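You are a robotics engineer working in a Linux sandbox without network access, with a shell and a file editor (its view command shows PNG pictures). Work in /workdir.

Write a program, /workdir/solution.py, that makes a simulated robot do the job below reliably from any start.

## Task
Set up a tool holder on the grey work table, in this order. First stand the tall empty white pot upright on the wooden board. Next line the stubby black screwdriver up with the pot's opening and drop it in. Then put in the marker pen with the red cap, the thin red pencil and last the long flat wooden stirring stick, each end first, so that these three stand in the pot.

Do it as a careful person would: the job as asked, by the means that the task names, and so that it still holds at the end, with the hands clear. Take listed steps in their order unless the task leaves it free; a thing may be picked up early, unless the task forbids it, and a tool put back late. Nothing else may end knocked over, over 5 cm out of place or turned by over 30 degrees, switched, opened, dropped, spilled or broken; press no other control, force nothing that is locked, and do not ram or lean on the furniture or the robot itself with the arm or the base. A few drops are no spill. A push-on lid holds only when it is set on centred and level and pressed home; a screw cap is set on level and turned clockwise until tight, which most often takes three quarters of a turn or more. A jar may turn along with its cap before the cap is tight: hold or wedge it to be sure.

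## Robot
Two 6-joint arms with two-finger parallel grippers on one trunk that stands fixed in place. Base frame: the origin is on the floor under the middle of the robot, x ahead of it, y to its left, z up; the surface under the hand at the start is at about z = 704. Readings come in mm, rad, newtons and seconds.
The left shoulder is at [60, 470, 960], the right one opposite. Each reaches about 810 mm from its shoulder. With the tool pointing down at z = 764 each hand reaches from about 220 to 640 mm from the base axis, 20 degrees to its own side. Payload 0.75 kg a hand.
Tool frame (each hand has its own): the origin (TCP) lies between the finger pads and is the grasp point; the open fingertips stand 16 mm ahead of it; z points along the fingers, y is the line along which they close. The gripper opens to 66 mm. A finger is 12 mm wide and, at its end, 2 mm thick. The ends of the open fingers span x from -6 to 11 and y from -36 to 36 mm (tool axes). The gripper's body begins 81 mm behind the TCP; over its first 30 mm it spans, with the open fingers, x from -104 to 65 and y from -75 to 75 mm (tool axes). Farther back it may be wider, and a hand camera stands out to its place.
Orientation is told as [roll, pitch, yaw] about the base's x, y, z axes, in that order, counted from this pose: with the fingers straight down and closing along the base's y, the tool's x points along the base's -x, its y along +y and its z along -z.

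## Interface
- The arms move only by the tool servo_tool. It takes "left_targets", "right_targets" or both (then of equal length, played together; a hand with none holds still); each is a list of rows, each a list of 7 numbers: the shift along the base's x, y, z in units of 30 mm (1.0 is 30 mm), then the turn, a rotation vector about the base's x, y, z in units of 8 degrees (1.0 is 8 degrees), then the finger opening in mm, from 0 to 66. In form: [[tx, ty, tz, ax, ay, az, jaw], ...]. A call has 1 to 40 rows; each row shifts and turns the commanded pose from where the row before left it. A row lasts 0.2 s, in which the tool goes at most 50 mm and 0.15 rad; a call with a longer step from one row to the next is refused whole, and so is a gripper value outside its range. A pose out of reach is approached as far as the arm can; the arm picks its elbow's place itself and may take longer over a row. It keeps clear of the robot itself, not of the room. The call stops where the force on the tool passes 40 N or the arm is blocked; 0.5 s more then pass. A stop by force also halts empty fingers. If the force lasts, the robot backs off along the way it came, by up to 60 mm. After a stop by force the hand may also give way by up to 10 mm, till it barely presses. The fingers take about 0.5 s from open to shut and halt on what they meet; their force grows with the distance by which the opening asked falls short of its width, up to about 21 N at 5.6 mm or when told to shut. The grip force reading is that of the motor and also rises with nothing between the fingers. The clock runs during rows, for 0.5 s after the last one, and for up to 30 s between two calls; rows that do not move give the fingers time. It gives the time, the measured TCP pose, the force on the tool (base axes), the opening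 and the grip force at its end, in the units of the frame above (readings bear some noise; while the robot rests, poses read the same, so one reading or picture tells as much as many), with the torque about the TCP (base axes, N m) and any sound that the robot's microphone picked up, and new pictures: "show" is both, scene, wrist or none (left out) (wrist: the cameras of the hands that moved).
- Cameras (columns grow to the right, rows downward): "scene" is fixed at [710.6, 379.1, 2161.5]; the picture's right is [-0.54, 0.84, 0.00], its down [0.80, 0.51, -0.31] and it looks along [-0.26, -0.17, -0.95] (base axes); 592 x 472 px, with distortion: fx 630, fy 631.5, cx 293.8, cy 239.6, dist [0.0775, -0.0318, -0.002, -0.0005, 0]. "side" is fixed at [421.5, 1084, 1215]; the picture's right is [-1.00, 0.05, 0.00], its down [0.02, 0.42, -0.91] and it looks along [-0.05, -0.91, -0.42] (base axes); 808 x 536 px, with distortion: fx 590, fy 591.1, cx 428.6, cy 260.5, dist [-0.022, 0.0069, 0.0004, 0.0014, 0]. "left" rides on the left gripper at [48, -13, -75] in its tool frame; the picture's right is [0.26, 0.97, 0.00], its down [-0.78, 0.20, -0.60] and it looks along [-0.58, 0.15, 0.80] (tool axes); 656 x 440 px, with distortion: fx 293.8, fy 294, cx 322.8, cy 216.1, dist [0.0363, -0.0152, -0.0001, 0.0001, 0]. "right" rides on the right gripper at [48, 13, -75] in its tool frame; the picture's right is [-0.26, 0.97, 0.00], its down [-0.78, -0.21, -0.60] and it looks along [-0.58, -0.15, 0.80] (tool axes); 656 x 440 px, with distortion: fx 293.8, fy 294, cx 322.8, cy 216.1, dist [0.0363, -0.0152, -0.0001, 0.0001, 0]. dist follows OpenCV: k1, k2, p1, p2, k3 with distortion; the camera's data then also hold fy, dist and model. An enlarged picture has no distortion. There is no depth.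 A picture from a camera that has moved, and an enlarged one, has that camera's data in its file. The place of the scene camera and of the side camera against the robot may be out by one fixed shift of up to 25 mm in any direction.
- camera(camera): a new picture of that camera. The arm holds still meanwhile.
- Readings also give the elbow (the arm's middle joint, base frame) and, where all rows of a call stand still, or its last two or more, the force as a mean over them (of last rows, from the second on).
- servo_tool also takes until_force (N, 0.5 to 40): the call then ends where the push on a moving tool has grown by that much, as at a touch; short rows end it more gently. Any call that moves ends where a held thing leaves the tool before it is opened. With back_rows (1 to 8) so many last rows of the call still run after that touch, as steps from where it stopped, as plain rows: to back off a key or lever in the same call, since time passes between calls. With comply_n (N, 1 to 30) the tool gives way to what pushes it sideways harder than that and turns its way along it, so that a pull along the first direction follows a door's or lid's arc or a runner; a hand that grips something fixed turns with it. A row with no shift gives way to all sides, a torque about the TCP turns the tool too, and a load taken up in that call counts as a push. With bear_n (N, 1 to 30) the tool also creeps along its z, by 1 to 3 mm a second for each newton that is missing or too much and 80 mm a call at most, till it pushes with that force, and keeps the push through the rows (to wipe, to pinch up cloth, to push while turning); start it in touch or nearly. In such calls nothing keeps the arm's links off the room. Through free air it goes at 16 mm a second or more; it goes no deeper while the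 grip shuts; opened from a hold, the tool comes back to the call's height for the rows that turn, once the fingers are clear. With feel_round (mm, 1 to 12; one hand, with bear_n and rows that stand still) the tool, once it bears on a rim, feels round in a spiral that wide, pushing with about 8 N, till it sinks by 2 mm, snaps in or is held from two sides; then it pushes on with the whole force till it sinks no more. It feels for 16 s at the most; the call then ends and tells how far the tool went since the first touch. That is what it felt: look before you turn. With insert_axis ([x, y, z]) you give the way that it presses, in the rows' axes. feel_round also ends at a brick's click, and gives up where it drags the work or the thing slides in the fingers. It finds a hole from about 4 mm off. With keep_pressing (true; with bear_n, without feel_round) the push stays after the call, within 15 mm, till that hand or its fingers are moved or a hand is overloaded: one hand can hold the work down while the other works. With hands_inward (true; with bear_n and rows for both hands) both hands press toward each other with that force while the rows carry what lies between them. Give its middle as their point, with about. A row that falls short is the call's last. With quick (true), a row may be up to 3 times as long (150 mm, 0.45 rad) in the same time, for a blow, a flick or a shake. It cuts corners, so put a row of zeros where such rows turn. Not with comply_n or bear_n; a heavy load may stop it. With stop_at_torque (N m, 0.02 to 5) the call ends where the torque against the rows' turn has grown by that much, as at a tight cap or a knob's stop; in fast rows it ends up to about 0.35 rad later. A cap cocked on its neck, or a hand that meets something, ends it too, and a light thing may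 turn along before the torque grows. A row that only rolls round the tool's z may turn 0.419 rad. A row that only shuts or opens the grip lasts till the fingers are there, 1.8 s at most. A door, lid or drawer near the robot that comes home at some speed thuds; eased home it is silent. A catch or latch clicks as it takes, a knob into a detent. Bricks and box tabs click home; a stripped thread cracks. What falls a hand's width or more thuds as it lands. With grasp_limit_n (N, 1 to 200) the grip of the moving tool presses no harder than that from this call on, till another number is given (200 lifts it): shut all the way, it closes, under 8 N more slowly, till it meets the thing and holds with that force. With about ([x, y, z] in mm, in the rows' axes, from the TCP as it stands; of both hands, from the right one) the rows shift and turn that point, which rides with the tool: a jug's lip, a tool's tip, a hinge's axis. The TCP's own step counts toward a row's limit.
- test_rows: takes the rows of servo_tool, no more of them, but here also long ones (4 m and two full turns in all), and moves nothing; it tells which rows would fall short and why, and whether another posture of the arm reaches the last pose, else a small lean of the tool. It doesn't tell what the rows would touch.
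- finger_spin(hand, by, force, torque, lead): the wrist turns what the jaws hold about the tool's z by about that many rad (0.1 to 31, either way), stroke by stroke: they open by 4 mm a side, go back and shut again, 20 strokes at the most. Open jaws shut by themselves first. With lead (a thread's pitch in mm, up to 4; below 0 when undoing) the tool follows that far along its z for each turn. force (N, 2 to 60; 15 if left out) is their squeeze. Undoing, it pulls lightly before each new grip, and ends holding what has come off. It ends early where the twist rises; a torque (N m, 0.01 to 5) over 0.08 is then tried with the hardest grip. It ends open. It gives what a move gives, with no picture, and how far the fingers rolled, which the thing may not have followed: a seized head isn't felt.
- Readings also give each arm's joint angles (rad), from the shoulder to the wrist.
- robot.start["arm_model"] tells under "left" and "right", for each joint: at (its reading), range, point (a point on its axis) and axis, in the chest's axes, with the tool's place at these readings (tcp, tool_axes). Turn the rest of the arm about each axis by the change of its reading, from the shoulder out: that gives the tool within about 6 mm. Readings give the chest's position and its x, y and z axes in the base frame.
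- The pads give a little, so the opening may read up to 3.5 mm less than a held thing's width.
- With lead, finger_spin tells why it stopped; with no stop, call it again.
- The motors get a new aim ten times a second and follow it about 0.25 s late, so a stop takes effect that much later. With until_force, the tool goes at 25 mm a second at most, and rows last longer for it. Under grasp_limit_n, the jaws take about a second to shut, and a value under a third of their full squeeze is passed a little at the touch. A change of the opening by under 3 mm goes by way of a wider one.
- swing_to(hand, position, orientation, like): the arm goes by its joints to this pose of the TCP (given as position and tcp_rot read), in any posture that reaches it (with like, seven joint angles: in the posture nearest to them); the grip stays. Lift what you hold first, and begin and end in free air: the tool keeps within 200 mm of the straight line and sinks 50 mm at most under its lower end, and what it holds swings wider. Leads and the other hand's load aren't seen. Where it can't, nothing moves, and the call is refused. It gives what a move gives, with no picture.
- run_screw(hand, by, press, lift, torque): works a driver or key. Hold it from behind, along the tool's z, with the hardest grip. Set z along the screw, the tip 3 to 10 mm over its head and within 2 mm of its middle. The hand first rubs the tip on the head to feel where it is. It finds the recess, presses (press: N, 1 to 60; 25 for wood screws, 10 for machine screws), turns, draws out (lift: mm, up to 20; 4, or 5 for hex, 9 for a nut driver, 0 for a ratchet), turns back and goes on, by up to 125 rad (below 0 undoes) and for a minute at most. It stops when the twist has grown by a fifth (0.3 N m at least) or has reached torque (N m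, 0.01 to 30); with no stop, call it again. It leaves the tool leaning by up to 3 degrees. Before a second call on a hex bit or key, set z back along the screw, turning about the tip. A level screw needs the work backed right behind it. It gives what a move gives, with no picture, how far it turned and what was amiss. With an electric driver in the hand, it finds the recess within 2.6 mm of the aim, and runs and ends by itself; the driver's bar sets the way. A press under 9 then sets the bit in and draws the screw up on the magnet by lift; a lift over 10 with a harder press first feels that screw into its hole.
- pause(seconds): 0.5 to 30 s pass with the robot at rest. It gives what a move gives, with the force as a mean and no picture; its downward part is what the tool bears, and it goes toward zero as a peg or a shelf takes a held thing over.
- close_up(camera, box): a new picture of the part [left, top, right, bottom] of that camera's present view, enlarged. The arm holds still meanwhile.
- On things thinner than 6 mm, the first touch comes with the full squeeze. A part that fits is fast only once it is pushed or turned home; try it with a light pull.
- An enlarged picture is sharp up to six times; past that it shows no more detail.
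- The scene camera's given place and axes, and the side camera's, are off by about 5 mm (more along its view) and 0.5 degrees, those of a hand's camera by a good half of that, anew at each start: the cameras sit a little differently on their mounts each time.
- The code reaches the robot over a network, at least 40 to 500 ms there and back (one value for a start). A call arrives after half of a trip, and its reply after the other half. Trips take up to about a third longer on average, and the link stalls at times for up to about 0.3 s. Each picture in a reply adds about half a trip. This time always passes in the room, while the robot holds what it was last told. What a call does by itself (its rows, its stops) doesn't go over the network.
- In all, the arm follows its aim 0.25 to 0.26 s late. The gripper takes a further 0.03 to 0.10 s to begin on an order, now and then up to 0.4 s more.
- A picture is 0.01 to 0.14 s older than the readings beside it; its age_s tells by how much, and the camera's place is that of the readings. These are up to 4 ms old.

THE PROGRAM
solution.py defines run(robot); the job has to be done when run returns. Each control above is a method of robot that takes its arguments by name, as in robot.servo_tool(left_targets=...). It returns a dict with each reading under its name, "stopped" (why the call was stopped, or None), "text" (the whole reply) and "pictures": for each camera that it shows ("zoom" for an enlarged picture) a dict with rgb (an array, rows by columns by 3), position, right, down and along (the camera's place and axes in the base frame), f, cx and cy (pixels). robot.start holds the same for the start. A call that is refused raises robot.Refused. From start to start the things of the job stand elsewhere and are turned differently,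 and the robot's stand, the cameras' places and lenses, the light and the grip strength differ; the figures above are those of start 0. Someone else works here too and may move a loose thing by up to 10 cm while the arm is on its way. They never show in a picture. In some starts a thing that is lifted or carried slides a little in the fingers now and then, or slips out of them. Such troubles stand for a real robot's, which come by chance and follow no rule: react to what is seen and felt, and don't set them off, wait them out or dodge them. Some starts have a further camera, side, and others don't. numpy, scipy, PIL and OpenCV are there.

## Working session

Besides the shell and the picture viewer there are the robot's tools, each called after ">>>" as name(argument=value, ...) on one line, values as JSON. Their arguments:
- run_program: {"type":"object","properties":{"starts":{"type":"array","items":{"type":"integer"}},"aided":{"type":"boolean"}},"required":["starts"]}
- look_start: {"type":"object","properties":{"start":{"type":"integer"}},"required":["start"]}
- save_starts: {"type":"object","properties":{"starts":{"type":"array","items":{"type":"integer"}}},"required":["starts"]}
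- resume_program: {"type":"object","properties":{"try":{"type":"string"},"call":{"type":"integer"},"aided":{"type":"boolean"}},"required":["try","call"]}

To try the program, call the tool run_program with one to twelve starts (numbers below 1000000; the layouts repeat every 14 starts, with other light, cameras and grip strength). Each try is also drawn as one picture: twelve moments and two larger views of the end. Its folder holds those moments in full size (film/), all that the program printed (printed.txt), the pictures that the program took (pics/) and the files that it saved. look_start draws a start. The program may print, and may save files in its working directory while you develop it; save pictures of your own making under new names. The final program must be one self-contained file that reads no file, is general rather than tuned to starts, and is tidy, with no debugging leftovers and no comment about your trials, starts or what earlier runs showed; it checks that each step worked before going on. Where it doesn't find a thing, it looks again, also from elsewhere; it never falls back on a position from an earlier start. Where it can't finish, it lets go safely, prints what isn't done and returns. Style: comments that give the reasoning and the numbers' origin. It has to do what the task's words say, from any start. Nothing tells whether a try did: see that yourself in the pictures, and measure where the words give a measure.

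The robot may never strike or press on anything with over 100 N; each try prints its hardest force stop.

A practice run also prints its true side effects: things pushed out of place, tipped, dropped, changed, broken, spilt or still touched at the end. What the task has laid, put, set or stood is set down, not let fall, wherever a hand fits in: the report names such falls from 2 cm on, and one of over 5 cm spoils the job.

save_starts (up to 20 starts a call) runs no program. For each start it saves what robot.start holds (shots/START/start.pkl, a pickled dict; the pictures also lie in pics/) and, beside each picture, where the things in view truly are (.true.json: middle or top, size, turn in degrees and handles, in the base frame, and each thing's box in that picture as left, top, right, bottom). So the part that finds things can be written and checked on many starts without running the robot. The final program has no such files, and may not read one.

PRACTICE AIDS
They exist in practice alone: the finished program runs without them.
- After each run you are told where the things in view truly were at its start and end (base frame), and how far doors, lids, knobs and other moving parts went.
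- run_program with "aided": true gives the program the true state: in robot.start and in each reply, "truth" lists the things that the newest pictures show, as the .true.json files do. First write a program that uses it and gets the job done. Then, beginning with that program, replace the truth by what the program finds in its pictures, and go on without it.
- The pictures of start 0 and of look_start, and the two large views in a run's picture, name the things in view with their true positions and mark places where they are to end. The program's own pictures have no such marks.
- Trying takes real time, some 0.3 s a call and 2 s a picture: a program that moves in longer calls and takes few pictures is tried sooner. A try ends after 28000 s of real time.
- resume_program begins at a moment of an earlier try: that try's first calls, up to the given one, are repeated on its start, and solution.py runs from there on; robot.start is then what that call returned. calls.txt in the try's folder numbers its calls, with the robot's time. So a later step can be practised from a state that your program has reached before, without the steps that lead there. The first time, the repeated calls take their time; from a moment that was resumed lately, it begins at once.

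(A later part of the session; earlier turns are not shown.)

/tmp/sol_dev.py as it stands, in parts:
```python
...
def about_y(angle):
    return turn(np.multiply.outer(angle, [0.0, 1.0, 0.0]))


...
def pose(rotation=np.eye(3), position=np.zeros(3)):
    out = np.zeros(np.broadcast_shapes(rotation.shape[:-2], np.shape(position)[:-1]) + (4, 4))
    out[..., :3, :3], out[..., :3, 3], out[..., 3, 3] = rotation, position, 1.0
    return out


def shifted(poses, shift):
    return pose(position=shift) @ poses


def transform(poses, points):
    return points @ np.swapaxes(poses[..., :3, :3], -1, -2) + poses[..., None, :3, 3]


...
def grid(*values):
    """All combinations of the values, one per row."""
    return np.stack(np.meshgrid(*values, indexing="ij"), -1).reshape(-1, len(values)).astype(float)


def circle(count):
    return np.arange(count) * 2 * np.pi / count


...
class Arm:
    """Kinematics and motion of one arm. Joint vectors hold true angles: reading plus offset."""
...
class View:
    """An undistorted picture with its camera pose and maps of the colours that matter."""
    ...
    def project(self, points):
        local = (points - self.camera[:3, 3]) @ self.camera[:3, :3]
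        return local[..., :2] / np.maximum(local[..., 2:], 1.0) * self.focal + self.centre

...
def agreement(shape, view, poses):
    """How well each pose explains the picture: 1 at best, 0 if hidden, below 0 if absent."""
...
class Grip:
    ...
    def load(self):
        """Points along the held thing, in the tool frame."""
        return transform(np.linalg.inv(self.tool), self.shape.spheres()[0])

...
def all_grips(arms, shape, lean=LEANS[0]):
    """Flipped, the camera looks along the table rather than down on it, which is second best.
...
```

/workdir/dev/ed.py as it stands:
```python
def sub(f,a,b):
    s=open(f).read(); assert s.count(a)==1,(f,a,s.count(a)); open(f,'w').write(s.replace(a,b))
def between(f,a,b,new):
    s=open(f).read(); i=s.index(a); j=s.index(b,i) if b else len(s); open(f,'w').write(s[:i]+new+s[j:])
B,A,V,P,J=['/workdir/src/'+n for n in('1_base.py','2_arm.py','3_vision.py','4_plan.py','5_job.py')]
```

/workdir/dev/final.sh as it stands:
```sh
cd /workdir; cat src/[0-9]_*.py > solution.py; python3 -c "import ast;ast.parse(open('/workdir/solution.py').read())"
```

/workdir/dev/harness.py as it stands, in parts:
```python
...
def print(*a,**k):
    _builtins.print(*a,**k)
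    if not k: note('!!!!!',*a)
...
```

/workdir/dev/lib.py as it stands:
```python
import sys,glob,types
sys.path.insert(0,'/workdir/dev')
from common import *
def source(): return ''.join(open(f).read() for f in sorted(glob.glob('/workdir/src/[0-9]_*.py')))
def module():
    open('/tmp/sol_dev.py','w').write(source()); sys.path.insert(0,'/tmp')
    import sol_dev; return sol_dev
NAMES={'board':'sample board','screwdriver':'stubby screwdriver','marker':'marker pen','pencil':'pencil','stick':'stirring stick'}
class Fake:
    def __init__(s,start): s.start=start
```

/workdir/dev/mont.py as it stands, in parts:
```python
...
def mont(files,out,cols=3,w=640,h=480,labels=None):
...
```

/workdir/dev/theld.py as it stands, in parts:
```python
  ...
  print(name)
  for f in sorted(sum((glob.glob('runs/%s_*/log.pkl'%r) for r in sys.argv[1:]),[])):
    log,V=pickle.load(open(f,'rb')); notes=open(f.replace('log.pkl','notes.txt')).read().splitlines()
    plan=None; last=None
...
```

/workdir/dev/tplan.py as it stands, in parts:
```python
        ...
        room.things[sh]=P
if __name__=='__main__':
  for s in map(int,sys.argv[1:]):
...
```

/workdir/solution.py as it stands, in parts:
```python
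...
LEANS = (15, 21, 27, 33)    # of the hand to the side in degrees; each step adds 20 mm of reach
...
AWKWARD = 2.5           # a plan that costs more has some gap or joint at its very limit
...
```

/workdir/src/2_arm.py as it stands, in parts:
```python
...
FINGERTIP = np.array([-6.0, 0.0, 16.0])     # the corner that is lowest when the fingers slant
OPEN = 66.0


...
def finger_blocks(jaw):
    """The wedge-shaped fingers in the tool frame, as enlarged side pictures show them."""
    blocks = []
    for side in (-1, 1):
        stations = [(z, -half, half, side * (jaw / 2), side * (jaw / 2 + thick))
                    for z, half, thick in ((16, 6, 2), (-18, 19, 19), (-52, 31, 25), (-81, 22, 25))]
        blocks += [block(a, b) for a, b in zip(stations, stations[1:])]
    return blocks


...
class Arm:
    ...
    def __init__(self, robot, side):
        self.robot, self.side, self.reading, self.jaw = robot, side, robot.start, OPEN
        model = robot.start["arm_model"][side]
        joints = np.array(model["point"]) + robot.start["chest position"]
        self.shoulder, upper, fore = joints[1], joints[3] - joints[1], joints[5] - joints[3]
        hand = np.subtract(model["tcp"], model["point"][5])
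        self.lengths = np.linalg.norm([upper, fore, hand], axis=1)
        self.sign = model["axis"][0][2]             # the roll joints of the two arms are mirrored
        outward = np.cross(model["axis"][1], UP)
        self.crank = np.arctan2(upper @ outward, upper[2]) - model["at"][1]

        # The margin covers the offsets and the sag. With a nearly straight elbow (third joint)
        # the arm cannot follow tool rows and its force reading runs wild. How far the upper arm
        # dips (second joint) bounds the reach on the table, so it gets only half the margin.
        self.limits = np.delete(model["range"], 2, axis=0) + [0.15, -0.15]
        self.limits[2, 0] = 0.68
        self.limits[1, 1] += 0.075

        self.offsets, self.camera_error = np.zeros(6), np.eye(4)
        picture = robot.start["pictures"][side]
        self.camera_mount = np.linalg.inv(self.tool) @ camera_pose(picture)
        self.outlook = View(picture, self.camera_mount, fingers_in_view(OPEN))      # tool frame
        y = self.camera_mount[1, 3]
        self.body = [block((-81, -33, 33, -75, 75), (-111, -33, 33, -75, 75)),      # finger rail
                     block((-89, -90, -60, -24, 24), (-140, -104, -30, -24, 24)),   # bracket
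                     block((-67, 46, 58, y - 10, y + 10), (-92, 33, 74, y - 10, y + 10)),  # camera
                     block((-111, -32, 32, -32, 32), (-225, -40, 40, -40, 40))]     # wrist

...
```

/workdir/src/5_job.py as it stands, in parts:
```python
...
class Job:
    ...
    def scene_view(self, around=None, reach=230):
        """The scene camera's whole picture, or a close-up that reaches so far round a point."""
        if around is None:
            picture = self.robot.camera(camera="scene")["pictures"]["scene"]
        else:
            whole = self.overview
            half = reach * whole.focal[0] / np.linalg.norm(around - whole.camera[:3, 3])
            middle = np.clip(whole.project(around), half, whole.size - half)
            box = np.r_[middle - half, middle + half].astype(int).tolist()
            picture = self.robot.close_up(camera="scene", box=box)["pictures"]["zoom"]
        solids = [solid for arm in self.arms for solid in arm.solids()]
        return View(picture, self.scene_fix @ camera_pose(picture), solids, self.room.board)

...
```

```bash
cd /workdir; cat src/3_vision.py
```

```text
# ------------------------------------------------------------------------------------ vision

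def camera_pose(picture):
    axes = np.stack([picture["right"], picture["down"], picture["along"]], -1)
    return pose(Rotation.from_matrix(axes).as_matrix(), np.asarray(picture["position"], float))


def in_work_area(points):
    return np.all((points[..., :2] > WORK_AREA[0]) & (points[..., :2] < WORK_AREA[1]), axis=-1)


class View:
    """An undistorted picture with its camera pose and maps of the colours that matter."""

    def __init__(self, picture, camera, solids=(), board=None):
        self.camera = camera
        self.focal = np.array([picture["f"], picture.get("fy", picture["f"])])
        self.centre = np.array([picture["cx"], picture["cy"]])
        image = np.asarray(picture["rgb"], np.float32)
        self.size = np.array(image.shape[1::-1])
        if picture.get("dist") is not None:
            matrix = np.diag([*self.focal, 1.0])
            matrix[:2, 2] = self.centre
            image = cv2.undistort(image, matrix, np.asarray(picture["dist"], float))
        self.seen = np.pad(np.ones(self.size[::-1] - 12, np.uint8), 6)
        self.hide(solids)

        # Differences of log channels, taken against the table, do not depend on exposure or
        # colour cast. In these terms the stick has red 0.055 and yellow 0.12, the board 0.12
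        # and 0.18, red lacquer 0.6 and 0 (0.15 in glare), and the black handle light -0.8.
        r, g, b = np.moveaxis(np.log(cv2.GaussianBlur(image, (0, 0), 0.7) + 8), -1, 0)
        tones = np.stack([(r + g + b) / 3, r - g, g - b], -1)
        self.light, red, yellow = np.moveaxis(tones - self.table_tone(tones, board), -1, 0)
        self.warmth = red + yellow
        is_red = ramp(red - 0.8 * np.maximum(yellow, 0), 0.06, 0.2)
        wood = (ramp(yellow + red / 2, 0.05, 0.11) * ramp(yellow, 0.5, 0.35) * (1 - is_red)
                * ramp(self.light, -1.6, -1.3))
        pale, lit = wood * ramp(red, 0.12, 0.09), ramp(self.light, -0.9, -0.6)
        self.colours = {
            "red": is_red, "wood": wood * lit, "pale": pale * lit, "pale in shade": pale,
            "dark": ramp(self.light, -0.4, -0.65) * ramp(red, -0.09, -0.04) * ramp(red, 0.3, 0.15),
            "white": ramp(self.warmth, 0.08, 0.03) * ramp(self.light, -0.8, -0.5),
            "table": (np.hypot(red, yellow) < 0.07) * ramp(self.light, -0.6, -0.4)}

    def table_tone(self, tones, board):
        """The commonest tone among the brighter pixels that fall on the bare work area."""
        pixels = grid(np.arange(0, self.size[0], 4), np.arange(0, self.size[1], 4))
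        u, v = pixels.astype(int).T
        ground = self.on_plane(pixels, TABLE)
        bare = in_work_area(ground) & (self.seen[v, u] > 0)
        if board is not None:
            bare &= inside_board(board, ground) < -30
        samples = tones[v, u][bare if bare.sum() > 200 else self.seen[v, u] > 0]
        samples = samples[samples[:, 0] > np.percentile(samples[:, 0], 80) - 0.4]
        trials = samples[::len(samples) // 100 + 1, None, 1:]
        alike = np.linalg.norm(samples[:, 1:] - trials, axis=-1) < 0.035
        return np.median(samples[alike[alike.sum(axis=1).argmax()]], axis=0)

    def hide(self, solids):
        """Mark what lies behind these convex solids as unseen, with 2 mm to spare."""
        spare = 2 * np.vstack([np.eye(3), -np.eye(3)])
        for corners in solids:
            points = (corners[:, None] + spare).reshape(-1, 3)
            points = points[(points - self.camera[:3, 3]) @ self.camera[:3, 2] > 8]
            if len(points) > 2:
                hull = cv2.convexHull(self.project(points).astype(np.int32))
                cv2.fillConvexPoly(self.seen, hull, 0)

    def project(self, points):
        local = (points - self.camera[:3, 3]) @ self.camera[:3, :3]
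        return local[..., :2] / np.maximum(local[..., 2:], 1.0) * self.focal + self.centre

    def on_plane(self, pixels, height):
        rays = np.c_[(pixels - self.centre) / self.focal, np.ones(len(pixels))]
        rays = rays @ self.camera[:3, :3].T
        eye = self.camera[:3, 3]
        return eye + rays * (height - eye[2]) / rays[:, 2:].clip(max=-1e-3)

    @staticmethod
    def sample(image, pixels, order=1):
        return map_coordinates(image, [pixels[..., 1], pixels[..., 0]], np.float32, order=order)

    def shows(self, points):
        """The share of each set of points that is in sight."""
        return self.sample(self.seen, self.project(points), 0).mean(axis=-1)

    def plan_view(self, image, height, area, cell):
        """The image laid on a level plane (rows along x), and where it was seen."""
        axes = [np.arange(low, high, cell) for low, high in area.T]
        pixels = self.project(grid(*axes, [height])).reshape(len(axes[0]), len(axes[1]), 2)
        return self.sample(image, pixels), self.sample(self.seen, pixels, 0)


def agreement(shape, view, poses):
    """How well each pose explains the picture: 1 at best, 0 if hidden, below 0 if absent."""
    middle, axis = poses[:, :3, 3], poses[:, :3, 0]
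    # A round thing shows its width square to the sight line.
    square = np.cross(axis, unit(middle - view.camera[:3, 3]))
    across = poses[:, :3, 1] if shape is BOARD_SHAPE else unit(square)
    total = np.zeros(len(poses))
    for colour, weight, spots in shape.marks:
        pixels = view.project(middle[:, None] + spots @ np.stack([axis, across], 1))
        value = view.sample(view.colours[colour], pixels)
        if weight > 0:                  # a miss counts half, since glare can bleach a colour
            value = 1.5 * value - 0.5
        total += weight * (value * view.sample(view.seen, pixels, 0)).mean(axis=1)
    # Seen end on, to within some 6 degrees, all marks fall on one spot and prove nothing.
    return total * ramp(np.linalg.norm(square, axis=1), 0.04, 0.12)


def best_fit(shape, view, trials, to_pose):
    """Refine the most promising of the trials (x, y, angle); returns agreement and pose."""
    def rate(parameters):
        return agreement(shape, view, to_pose(parameters))

    if not len(trials):
        return -1.0, None
    batches = np.array_split(trials, len(trials) // 8000 + 1)       # to keep the memory small
    scores = np.concatenate([rate(batch) for batch in batches])
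    noise, results = np.random.default_rng(0), []
    for _ in range(4):
        guess = trials[scores.argmax()]
        scores[np.all(np.abs(trials - guess) < [25, 25, 0.5], axis=1)] = -np.inf
        for spread in (1.0, 0.7, 0.5, 0.35, 0.25, 0.15):
            cloud = guess + spread * noise.normal(size=(150, 3)) * [5, 5, 4 * DEG]
            guess = cloud[np.argsort(-rate(cloud))[:15]].mean(axis=0)
        results.append((rate(guess[None])[0], to_pose(guess[None])[0]))
    return max(results, key=lambda result: result[0])


def lying(shape, board):
    """Turns (x, y, azimuth) into the pose of the thing lying on the table or the board.

    With its middle off the board and one end over it, it slopes up over the board's edge.
    """
    x = np.linspace(-0.5, 0.5, 9) * shape.length

    def to_pose(p):
        direction = heading(p[:, 2])
        steps = support_height(board, p[:, None, :2] + x[:, None] * direction[:, None, :2]) - TABLE
        slopes = (steps - steps[:, [4]]).clip(min=0) / (np.abs(x) + shape.length / 2)
        slope = slopes.max(axis=1)
        height = TABLE + steps[:, 4] + (slope * shape.length + shape.height) / 2
        rise = slope * np.sign(x[slopes.argmax(axis=1)])
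        return along(np.c_[p[:, :2], height], unit(direction + rise[:, None] * UP))
    return to_pose


def find_lying(shape, view, board, allowed):
    """Best place of a lying thing among the allowed ones, tried from all spots of its colour."""
    colour, key_x = shape.key
    pixels = np.argwhere((view.colours[colour] > 0.6) & (view.seen > 0))[:, ::-1]
    spots = view.on_plane(pixels, TABLE + shape.height)
    # No wider than the gap between present and absent marks, so some trial fits it squarely.
    cell = 12 if shape is BOARD_SHAPE else np.clip(shape.width / 3, 4, 6)
    spots = np.unique(np.round(spots[allowed(spots), :2] / cell), axis=0) * cell
    index, azimuth = grid(np.arange(len(spots)), circle(72)).T
    trials = np.c_[spots[index.astype(int)] - key_x * heading(azimuth)[:, :2], azimuth]
    return best_fit(shape, view, trials, lying(shape, board))


def refind_lying(shape, view, board, place, reach):
    """Best place of a lying thing that is turned much as at `place` and within reach of it."""
    shifts = np.arange(-reach, reach + 1, 6)
    trials = grid(shifts, shifts, [0]) + [*place[:2, 3], np.arctan2(place[1, 0], place[0, 0])]
    return best_fit(shape, view, trials, lying(shape, board))


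def find_in_pot(shape, view, pot, known=None):
    """Best place of a thing within the pot: leaning, upright or, if it fits, lying flat."""
    feet = grid(np.arange(-48, 49, 6), np.arange(-48, 49, 6), [POT_FLOOR])
    feet = feet[np.hypot(feet[:, 0], feet[:, 1]) < 49]
    # The floor lies in deep shade, so black is told from the floor's own brightness.
    view = copy(view)
    black, floor = np.percentile(view.sample(view.light, view.project(pot + feet)), [12, 65])
    view.colours = dict(view.colours, dark=ramp(view.light, floor, min(black, floor - 0.3)))
    looks = replace(shape, marks=shape.standing_marks or shape.marks)

    def leaning(end, p):
        return standing(shape, pot, p[:, :2], p[:, 2], lean_angle(shape, p[:, :2], p[:, 2]), end)

    def upright(end, p):
        return standing(shape, pot, p[:, :2], p[:, 2], np.zeros(len(p)), end)

    def flat(p):
        """The floor is hardly wider than the thing is long: 8 mm of play along it, 20 across."""
        offset = np.c_[p[:, :2].clip([-8, -20], [8, 20]), np.zeros(len(p))]
        middle = pot + (POT_FLOOR + shape.height / 2) * UP
        return pose(about_z(p[:, 2]), middle) @ pose(position=offset)

    index, azimuth = grid(np.arange(len(feet)), circle(90)).T
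    trials = np.c_[feet[index.astype(int), :2], azimuth]
    fits = [best_fit(looks, view, trials, partial(leaning, end)) for end in (1, -1)]
    if shape is MARKER:         # its ends are wide enough to stand on
        fits += [best_fit(looks, view, feet, partial(upright, end)) for end in (1, -1)]
    if shape is SCREWDRIVER:
        # Lying is far more likely, and most of all as it lay before others covered it in part.
        fits = ([(score - 0.3, place) for score, place in fits] if known is None
                else [(1.3 * agreement(looks, view, known[None])[0], known)])
        fits.append(best_fit(looks, view, grid([-4, 4], range(-15, 16, 6), circle(90)), flat))
    return max(fits, key=lambda fit: fit[0])


def find_pot(view, board, area):
    """The pot's rim is a thin bright ring of known size; returns its strength and the pot's foot.

    The strength is the share of the ring's visible part that stands out by 5 % or more from its
    surroundings. The pot may stand on the table or on the board, so both heights are tried, and
    three radii allow for an error in the camera's height.
    """
    area, margin = np.round(area), int(POT_RIM_RADIUS) + 8
    wider, inner = area + [[-margin], [margin]], np.s_[margin:-margin, margin:-margin]
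    steps = np.arange(-margin, margin + 1)
    middles = grid(*[np.arange(low, high) for low, high in area.T])
    found = []
    for height in (TABLE, TABLE + BOARD[2]):
        light, seen = view.plan_view(view.light, height + POT_HEIGHT, wider, 1)
        seen = cv2.erode(seen, np.ones((7, 7)))
        ridge = np.clip((light - cv2.GaussianBlur(light, (0, 0), 3.5)) / 0.05, -1, 1)
        ridge *= light > -0.4       # the rim is white, so sheen on dark things does not count
        supported = support_height(board, middles) == height
        for radius in POT_RIM_RADIUS + np.array([-1.5, 0, 1.5]):
            ring = np.exp(-(np.hypot(steps, steps[:, None]) - radius) ** 2)
            total, share = (cv2.filter2D(image, -1, ring / ring.sum())[inner]
                            for image in (ridge * seen, seen))
            strength = (total / share.clip(0.5)).ravel() * supported
            found.append((strength.max(), np.r_[middles[strength.argmax()], height]))
    return max(found, key=lambda pot: pot[0])


def board_edges(view, board, reach):
    """Points of the board's outline (own frame), the pixels where they show, and edge normals."""
    t, found = np.linspace(-0.9, 0.9, 30)[:, None], []
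    for normal in np.array([[1, 0, 0], [-1, 0, 0], [0, 1, 0], [0, -1, 0]]):
        points = (normal + t * np.cross(UP, normal)) * BOARD / 2
        outward = board[:3, :3] @ normal
        # Where the camera sees a side face, the outline is that face's lower edge.
        sees_side = outward @ (view.camera[:3, 3] - transform(board, points)[0]) > 0
        points[:, 2] = -BOARD[2] / 2 if sees_side else BOARD[2] / 2
        world = transform(board, points)
        pixels = view.project(world)
        tangent = unit(pixels[-1] - pixels[0])
        across = np.array([-tangent[1], tangent[0]])
        across *= np.sign(across @ (view.project(world[0] + outward) - pixels[0]))
        scan = pixels[:, None] + np.arange(-reach, reach + 0.1, 0.2)[:, None] * across
        drop = (view.sample(view.warmth, scan - 1.5 * across)
                - view.sample(view.warmth, scan + 1.5 * across))
        edge = scan[np.arange(len(scan)), drop.argmax(axis=1)]
        good = ((view.sample(view.seen, scan, 0).min(axis=1) > 0) & (drop.max(axis=1) > 0.06)
                & (view.sample(view.colours["wood"], edge - 4 * across) > 0.5))
        found.append(np.c_[points, edge, np.tile(across, (len(edge), 1))][good])
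    return np.vstack(found)


def edge_misses(view, board, edges):
    pixels = view.project(transform(board, edges[:, :3]))
    return np.sum((pixels - edges[:, 3:5]) * edges[:, 5:], axis=1)


def nudge(six):
    """A small change of pose: three shifts, then a rotation vector."""
    return pose(turn(six[3:]), six[:3])


def trace_board(view, board, spread):
    """Fit the board's outline, starting from a rough pose; returns the pose and the edge points.

    All six freedoms are fitted, since the camera may be off as well. The pose changes about
    the camera, by about `spread` (three mm, three rad) at the most.
    """
    change, edges = np.zeros(6), np.zeros((0, 7))

    def moved(x):
        return view.camera @ nudge(x * spread) @ np.linalg.inv(view.camera) @ board

    # The search narrows in three rounds, and spans fewer pixels where the board shows small.
    pixels_per_mm = view.focal[0] / np.linalg.norm(view.camera[:3, 3] - board[:3, 3])
    scale = np.clip(0.5 + 0.4 * pixels_per_mm, 0.6, 1.0)
    for reach in (12, 6, 3):
        edges = board_edges(view, moved(change), scale * reach)
        if len(edges) < 25:
            break
        change = least_squares(lambda x: np.r_[edge_misses(view, moved(x), edges), x], change,
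                               loss="cauchy", f_scale=reach / 4).x
    return moved(change), edges
```

```bash
cd /workdir; cat > /tmp/e3.py <<'E'
import sys; sys.path.insert(0,'/workdir/dev')
from ed import *
sub(V,'def find_pot(','''def swivel(angle):
    """A turn about the line between the fingertips (tool frame), as a pinched thing can make."""
    return pose(about_y(angle), PINCH) @ pose(position=-PINCH)


def rate_swivels(shape, view, tool, held, angles):
    """Agreement for each angle by which a held thing (its pose in the tool frame) may have turned.

    Each gets its best within 6 mm, by which the hand and the scene camera may disagree.
    """
    shifts = grid(np.arange(-6, 7, 1.5), np.arange(-6, 7, 1.5), [0])
    return np.array([agreement(shape, view, shifted(tool @ swivel(angle) @ held, shifts)).max()
                     for angle in angles])


def find_pot(''')
sub(A,'OPEN = 66.0\n','PINCH = np.array([0.0, 0.0, 10.0])          # where they touch a thing taken off the table\nOPEN = 66.0\n')
E
python3 /tmp/e3.py; cat > dev/tswivel.py <<'E'
import sys; sys.path.insert(0,'/workdir/dev')
from lib import *; import pickle,glob,re
S=module(); by={s.name:s for s in S.TOOLS}
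def cases():
  if os.path.exists('/tmp/held.pkl'): return pickle.load(open('/tmp/held.pkl','rb'))
  out=[]
  for f in sorted(sum((glob.glob('runs/%s_*/log.pkl'%r) for r in '015 016 018 019 021 024 030 031 037 042 045'.split()),[])):
    log,V=pickle.load(open(f,'rb')); notes=open(f.replace('log.pkl','notes.txt')).read().splitlines(); done=set()
    st=dict(log[0][2]); st['pictures']=load(0)[0]['pictures']
    if 'arm_model' not in st: continue
    for l in notes:
        if l.startswith('PLAN ') and 'none' not in l: plan=l
        m=re.match(r'\s+#(\d+) (\w+)',l)
        if m: call,kind=int(m[1]),m[2]
        if l.startswith('HELD') and kind=='close_up' and 'screw' not in l and call not in done:
            done.add(call); name,h=plan.split()[1:3]; sh=by[name]
            end,slant=[int(re.search(k+r' (-?\d+)',plan)[1]) for k in('end','slant')]; m=re.search(r'lean (-?\d+)',plan); lean=int(m[1]) if m else 0
            v=[v for v in V if v['call']==call][0]; arm=S.Arm(Fake(st),h); arm.reading=log[call-1][2]; arm.offsets=v['offsets'][h=='right']
            g=min((g for g in S.all_grips([arm],sh) if g.end==end),key=lambda g:np.abs(np.degrees(np.arcsin(g.tool[2,:2]))-[slant,lean]).sum())
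            t=[t for t in v['truth'] if name in t['name']][0]
            out.append((f[5:-8],name,v,arm.tool,np.linalg.inv(g.tool),np.array(t['centre'])))
  pickle.dump(out,open('/tmp/held.pkl','wb')); return out
def view(v): return S.View(dict(v['picture'],rgb=cv2.imdecode(v['picture']['rgb'],1)[:,:,::-1]),v['camera'],v['solids'],v['board'])
if __name__=='__main__':
  A=np.arange(-40,41,2)
  for want in ('stick','pencil','marker'):
    ims=[];labs=[]
    for run,name,v,tool,held,c in cases():
        if name!=want: continue
        w=view(v); sh=by[name]; r=S.rate_swivels(sh,w,tool,held,A*S.DEG); b=r.argmax()
        m=S.transform(np.linalg.inv(tool),c[None])[0]-S.PINCH; n=held[:3,3]-S.PINCH; true=np.degrees(np.arctan2(m[0],m[2])-np.arctan2(n[0],n[2]))
        far=r[np.abs(A-A[b])>=8].max()
        labs.append('%s t%.0f b%d %.2f/%.2f/%.2f'%(run.replace('_start','.'),true,A[b],r[b],r[20],far))
        im=cv2.imdecode(v['picture']['rgb'],1); P=w.project(S.transform(tool@held,np.array([[-.5,0,0],[.5,0,0]])*sh.length)).astype(int)
        im[w.seen==0]//=np.uint8([1,2,2])
        for p in P: cv2.circle(im,tuple(map(int,p)),3,(0,255,0),1)
        ims.append(cv2.getRectSubPix(im,(220,220),tuple(map(float,P.mean(0)))))
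    print(want); print('\n'.join(' | '.join(labs[i:i+4]) for i in range(0,len(labs),4)))
    mont(ims[-32:],'/tmp/held_%s.png'%want,8,240,220,[l[:14] for l in labs[-32:]])
E
time python3 dev/tswivel.py
```

```text
stick
015.30 t-1 b-2 0.27/0.23/0.05 | 015.32 t-0 b4 0.22/0.16/-0.07 | 015.33 t-2 b-2 0.76/0.72/0.59 | 015.34 t0 b0 0.21/0.21/0.00
015.35 t1 b-2 0.78/0.77/0.71 | 015.36 t5 b20 0.27/0.00/0.24 | 015.37 t3 b2 0.22/0.19/0.15 | 015.41 t-4 b0 0.42/0.42/-0.01
016.29 t1 b-6 0.25/0.22/0.23 | 016.31 t-0 b-34 0.00/-0.02/0.00 | 016.42 t-3 b2 0.48/0.37/0.31 | 016.43 t3 b-2 0.82/0.76/0.70
016.44 t-4 b8 0.76/0.15/0.37 | 016.45 t4 b0 0.45/0.45/0.19 | 016.46 t0 b0 0.55/0.55/0.20 | 016.47 t3 b0 0.71/0.71/0.42
018.48 t3 b-14 0.18/0.06/0.10 | 018.55 t4 b0 0.84/0.84/0.65 | 019.57 t-3 b-40 0.00/0.00/0.00 | 019.58 t-1 b0 0.38/0.38/0.30
019.59 t5 b0 0.48/0.48/-0.03 | 019.60 t-3 b-4 0.17/0.15/0.16 | 019.61 t0 b4 0.25/0.18/-0.03 | 019.62 t-1 b0 0.25/0.25/-0.02
019.63 t3 b2 0.19/0.17/0.06 | 019.65 t-2 b0 0.76/0.76/0.39 | 019.66 t8 b4 0.61/0.46/0.16 | 019.67 t1 b2 0.25/0.24/0.20
021.55 t1 b-18 0.18/0.15/0.15 | 021.56 t0 b0 0.68/0.68/0.61 | 021.57 t1 b0 0.75/0.75/0.42 | 021.60 t-2 b-2 0.15/0.14/0.13
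021.61 t1 b2 0.22/0.09/-0.01 | 021.62 t4 b-12 0.31/0.09/0.11 | 021.64 t4 b4 0.58/0.38/0.36 | 021.66 t-5 b-8 0.33/-0.07/0.11
021.66 t2 b0 0.12/0.12/-0.03 | 024.73 t2 b-8 0.23/0.14/0.18 | 031.62 t-1 b-6 0.26/0.18/0.01 | 037.71 t4 b0 0.74/0.74/0.37
037.72 t-6 b2 0.47/0.46/0.13 | 037.73 t-1 b0 0.68/0.68/0.45 | 037.75 t-0 b0 0.68/0.68/0.09 | 037.79 t1 b-2 0.33/0.30/-0.01
037.85 t-2 b0 0.45/0.45/0.25 | 037.86 t-6 b2 0.14/0.13/0.02 | 037.91 t-4 b-2 0.79/0.71/0.55 | 045.121 t-3 b2 0.63/0.59/0.48
045.135 t-3 b0 0.62/0.62/0.48
pencil
015.30 t3 b0 0.75/0.75/-0.02 | 015.32 t-7 b-6 0.10/0.10/0.10 | 015.33 t2 b0 0.76/0.76/0.47 | 015.34 t1 b2 0.49/0.46/0.04
015.35 t1 b0 0.48/0.48/0.08 | 015.36 t2 b2 0.72/0.67/0.27 | 015.37 t2 b4 0.14/0.13/0.10 | 015.41 t5 b-2 0.13/0.11/0.09
016.29 t0 b8 0.05/0.03/0.03 | 016.31 t-2 b6 0.07/0.02/0.03 | 016.42 t2 b2 0.71/0.59/0.48 | 016.43 t5 b2 0.46/0.42/0.08
016.44 t4 b0 0.81/0.81/-0.03 | 016.45 t1 b32 0.01/0.00/0.01 | 016.46 t-8 b0 0.59/0.59/-0.02 | 016.47 t2 b0 0.78/0.78/0.05
018.48 t18 b16 0.33/-0.08/0.16 | 018.48 t92 b22 -0.13/-0.22/-0.15 | 018.48 t5 b0 0.71/0.71/-0.02 | 018.55 t-2 b2 0.89/0.88/0.20
019.57 t1 b-4 0.85/0.36/0.02 | 019.58 t3 b-2 0.19/0.19/0.01 | 019.59 t1 b0 0.63/0.63/0.10 | 019.60 t-6 b0 0.77/0.77/0.01
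019.61 t3 b0 0.84/0.84/0.82 | 019.62 t-1 b-2 0.45/0.43/-0.00 | 019.63 t-1 b0 0.68/0.68/0.05 | 019.64 t2 b2 0.60/0.57/0.28
019.65 t-4 b-2 0.54/0.48/-0.00 | 019.66 t-4 b0 0.05/0.05/0.04 | 019.67 t0 b-24 0.00/0.00/0.00 | 021.55 t5 b-4 0.40/0.07/0.31
021.56 t-5 b-4 0.86/0.47/0.43 | 021.57 t4 b0 0.85/0.85/0.03 | 021.60 t9 b2 0.81/0.74/0.28 | 021.61 t3 b0 0.72/0.72/0.16
021.62 t4 b0 0.81/0.81/0.13 | 021.64 t5 b2 0.54/0.36/0.09 | 021.66 t-2 b0 0.76/0.76/0.00 | 024.73 t1 b2 0.80/0.67/0.05
037.71 t2 b0 0.91/0.91/0.16 | 037.72 t2 b-2 0.74/0.69/0.00 | 037.73 t3 b0 0.75/0.75/0.04 | 037.75 t2 b2 0.80/0.80/0.14
037.79 t-5 b0 0.82/0.82/0.40 | 037.85 t-4 b-28 0.00/0.00/0.00 | 037.86 t5 b0 0.72/0.72/0.29 | 037.91 t1 b-4 0.02/0.00/0.00
045.121 t3 b0 0.68/0.68/0.04 | 045.135 t1 b0 0.78/0.78/-0.06
marker
015.30 t0 b-40 0.00/0.00/0.00 | 015.31 t-1 b0 0.69/0.69/0.13 | 015.31 t-3 b-2 0.67/0.56/0.27 | 015.31 t-1 b0 0.50/0.50/0.20
015.31 t-0 b0 0.61/0.61/0.33 | 015.32 t-6 b-40 0.00/0.00/0.00 | 015.33 t-2 b6 0.53/0.41/0.43 | 015.34 t-0 b4 0.10/0.04/0.07
015.35 t4 b2 0.49/0.46/0.38 | 015.36 t4 b0 0.65/0.65/0.36 | 015.37 t-5 b-6 0.54/0.46/0.43 | 015.41 t3 b4 0.29/0.24/0.22
016.29 t-3 b26 0.22/0.19/0.21 | 016.31 t3 b20 0.31/0.26/0.31 | 016.42 t1 b8 0.49/0.37/0.40 | 016.43 t4 b-4 0.36/0.31/0.35
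016.44 t-2 b-38 0.00/0.00/0.00 | 016.45 t0 b-40 0.00/0.00/0.00 | 016.46 t15 b2 0.28/0.20/0.28 | 016.47 t-2 b-22 0.33/0.02/0.27
018.48 t-4 b12 0.49/0.27/0.44 | 018.55 t6 b-2 0.45/0.36/0.34 | 019.57 t4 b0 0.61/0.61/0.30 | 019.58 t1 b-32 0.00/0.00/0.00
019.59 t1 b0 0.50/0.50/0.23 | 019.60 t-4 b32 0.29/0.26/0.28 | 019.61 t4 b-40 0.00/0.00/0.00 | 019.62 t-2 b6 0.57/0.36/0.40
019.63 t-2 b-40 0.00/0.00/0.00 | 019.64 t6 b0 0.60/0.60/0.37 | 019.65 t5 b-8 0.46/0.33/0.34 | 019.66 t7 b-2 0.17/0.12/0.16
019.67 t1 b32 0.03/0.01/0.02 | 021.55 t3 b20 0.21/0.17/0.20 | 021.56 t-0 b4 0.35/0.31/0.32 | 021.57 t-3 b-6 0.69/0.12/0.38
021.60 t13 b4 0.50/0.34/0.30 | 021.61 t2 b-40 0.00/0.00/0.00 | 021.62 t-0 b6 0.52/0.36/0.44 | 021.64 t6 b0 0.67/0.67/0.40
021.66 t1 b-28 0.27/0.02/0.25 | 024.73 t1 b-10 0.31/0.21/0.31 | 037.71 t4 b-2 0.39/0.39/0.28 | 037.72 t-3 b-40 0.00/0.00/0.00
037.73 t1 b20 0.17/0.11/0.16 | 037.75 t-1 b-14 0.47/0.21/0.37 | 037.79 t-3 b4 0.22/0.10/0.19 | 037.85 t1 b-16 0.12/0.12/0.12
037.86 t5 b-40 0.00/0.00/0.00 | 037.91 t-3 b-14 0.20/0.16/0.19 | 045.121 t-3 b-20 0.00/0.00/0.00 | 045.135 t-4 b-6 0.38/0.04/0.34
real	0m20.627s
user	0m19.482s
sys	0m0.932s
```

View /tmp/held_stick.png

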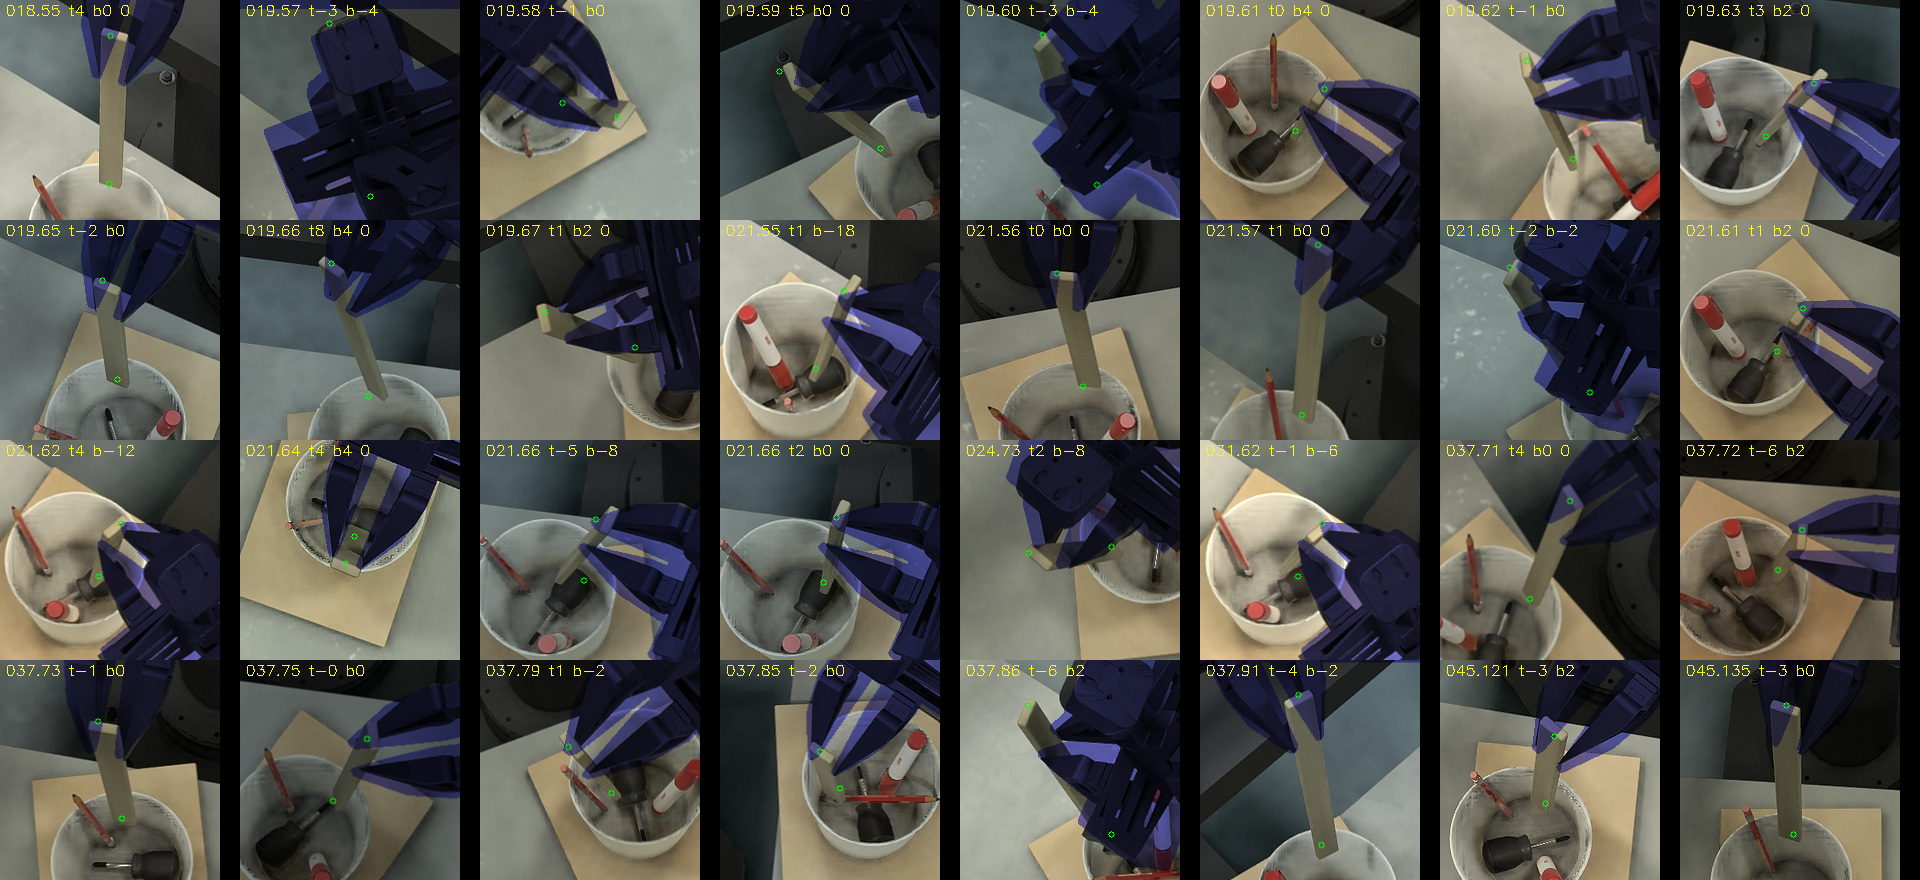

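```bash
cd /workdir; cat > /tmp/e4.py <<'E'
import sys; sys.path.insert(0,'/workdir/dev')
from ed import *
between(V,'def swivel(','def find_pot(','')
between(A,'PINCH = np','OPEN = 66.0','')
between(J,'''        # The more the hand leans''','''            better, first_grip''','''        # The more the hand leans, the shallower its pinch, so it leans no farther than it must.
        for lean in LEANS if grip is None else LEANS[:1]:
            if cost <= AWKWARD:
                break
''')
E
python3 /tmp/e4.py; sh dev/final.sh; python3 dev/lint.py; grep -n -A22 "def choose_grip" solution.py; cp solution.py bak/final_047.py; rm -rf bak/src_047; cp -r src bak/src_047; diff bak/final_043.py solution.py
```

```text
unused global run
unused function run
1513:    def choose_grip(self, shape):
1514-        """A grip on the thing and where to let go; if it lies badly, it is first laid better."""
1515-        self.locate(shape)
1516-        cost, grip, release = plan_grip(self.arms, self.room, shape)
1517-        # The more the hand leans, the shallower its pinch, so it leans no farther than it must.
1518-        for lean in LEANS if grip is None else LEANS[:1]:
1519-            if cost <= AWKWARD:
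1520-                break
1521-            better, first_grip, spot = plan_regrip(self.arms, self.room, shape, lean)
1522-            if better + 1.0 < cost:
1523-                self.pick_up(first_grip)
1524-                self.lay_down(first_grip, spot)
1525-                self.survey()
1526-                self.locate(shape)
1527-                cost, grip, release = plan_grip(self.arms, self.room, shape)
1528-                break
1529-        if grip is None:
1530-            raise Setback(f"no grip on the {shape.name} is within reach")
1531-        return grip, release
1532-
1533-    def put_in(self, shape):
1534-        """Take a thing from the table into the pot and see that it is there."""
1535-        room = self.room
302c302,303
<         # the arm cannot follow tool rows and its force reading runs wild.
---
>         # the arm cannot follow tool rows and its force reading runs wild. How far the upper arm
>         # dips (second joint) bounds the reach on the table, so it gets only half the margin.
304a306
>         self.limits[1, 1] += 0.075
784a787
> LEANS = (15, 21, 27, 33)    # of the hand to the side in degrees; each step adds 20 mm of reach
1089c1092
< def all_grips(arms, shape):
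---
> def all_grips(arms, shape, lean=LEANS[0]):
1093c1096
<     for arm, end, (rank, slant), flipped, lean in product(arms, ends, enumerate(shape.slants),
---
>     for arm, end, (rank, slant), flipped, side in product(arms, ends, enumerate(shape.slants),
1095c1098
<         axes = slanted(np.pi * (end < 0), slant * DEG)
---
>         axes = turn([side * lean * DEG, 0, 0]) @ slanted(np.pi * (end < 0), slant * DEG)
1097,1099c1100,1101
<         tool = (pose(turn([lean * 15 * DEG, 0, 0])) @ pose(axes, tip - axes @ FINGERTIP)
<                 @ pose(about_z(np.pi * flipped)))
<         cost = 0.2 * rank + 0.5 * flipped + 1.5 * abs(lean)
---
>         tool = pose(axes, tip - axes @ FINGERTIP) @ pose(about_z(np.pi * flipped))
>         cost = 0.2 * rank + 0.5 * flipped + 1.5 * abs(side)
1150c1152
< def plan_regrip(arms, room, shape):
---
> def plan_regrip(arms, room, shape, lean):
1152c1154
<     here, grips = room.things[shape], all_grips(arms, shape)
---
>     here, grips = room.things[shape], all_grips(arms, shape, lean)
1515,1516c1517,1521
<         if cost > AWKWARD:
<             better, first_grip, spot = plan_regrip(self.arms, self.room, shape)
---
>         # The more the hand leans, the shallower its pinch, so it leans no farther than it must.
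>         for lean in LEANS if grip is None else LEANS[:1]:
>             if cost <= AWKWARD:
>                 break
>             better, first_grip, spot = plan_regrip(self.arms, self.room, shape, lean)
1522a1528
>                 break
```

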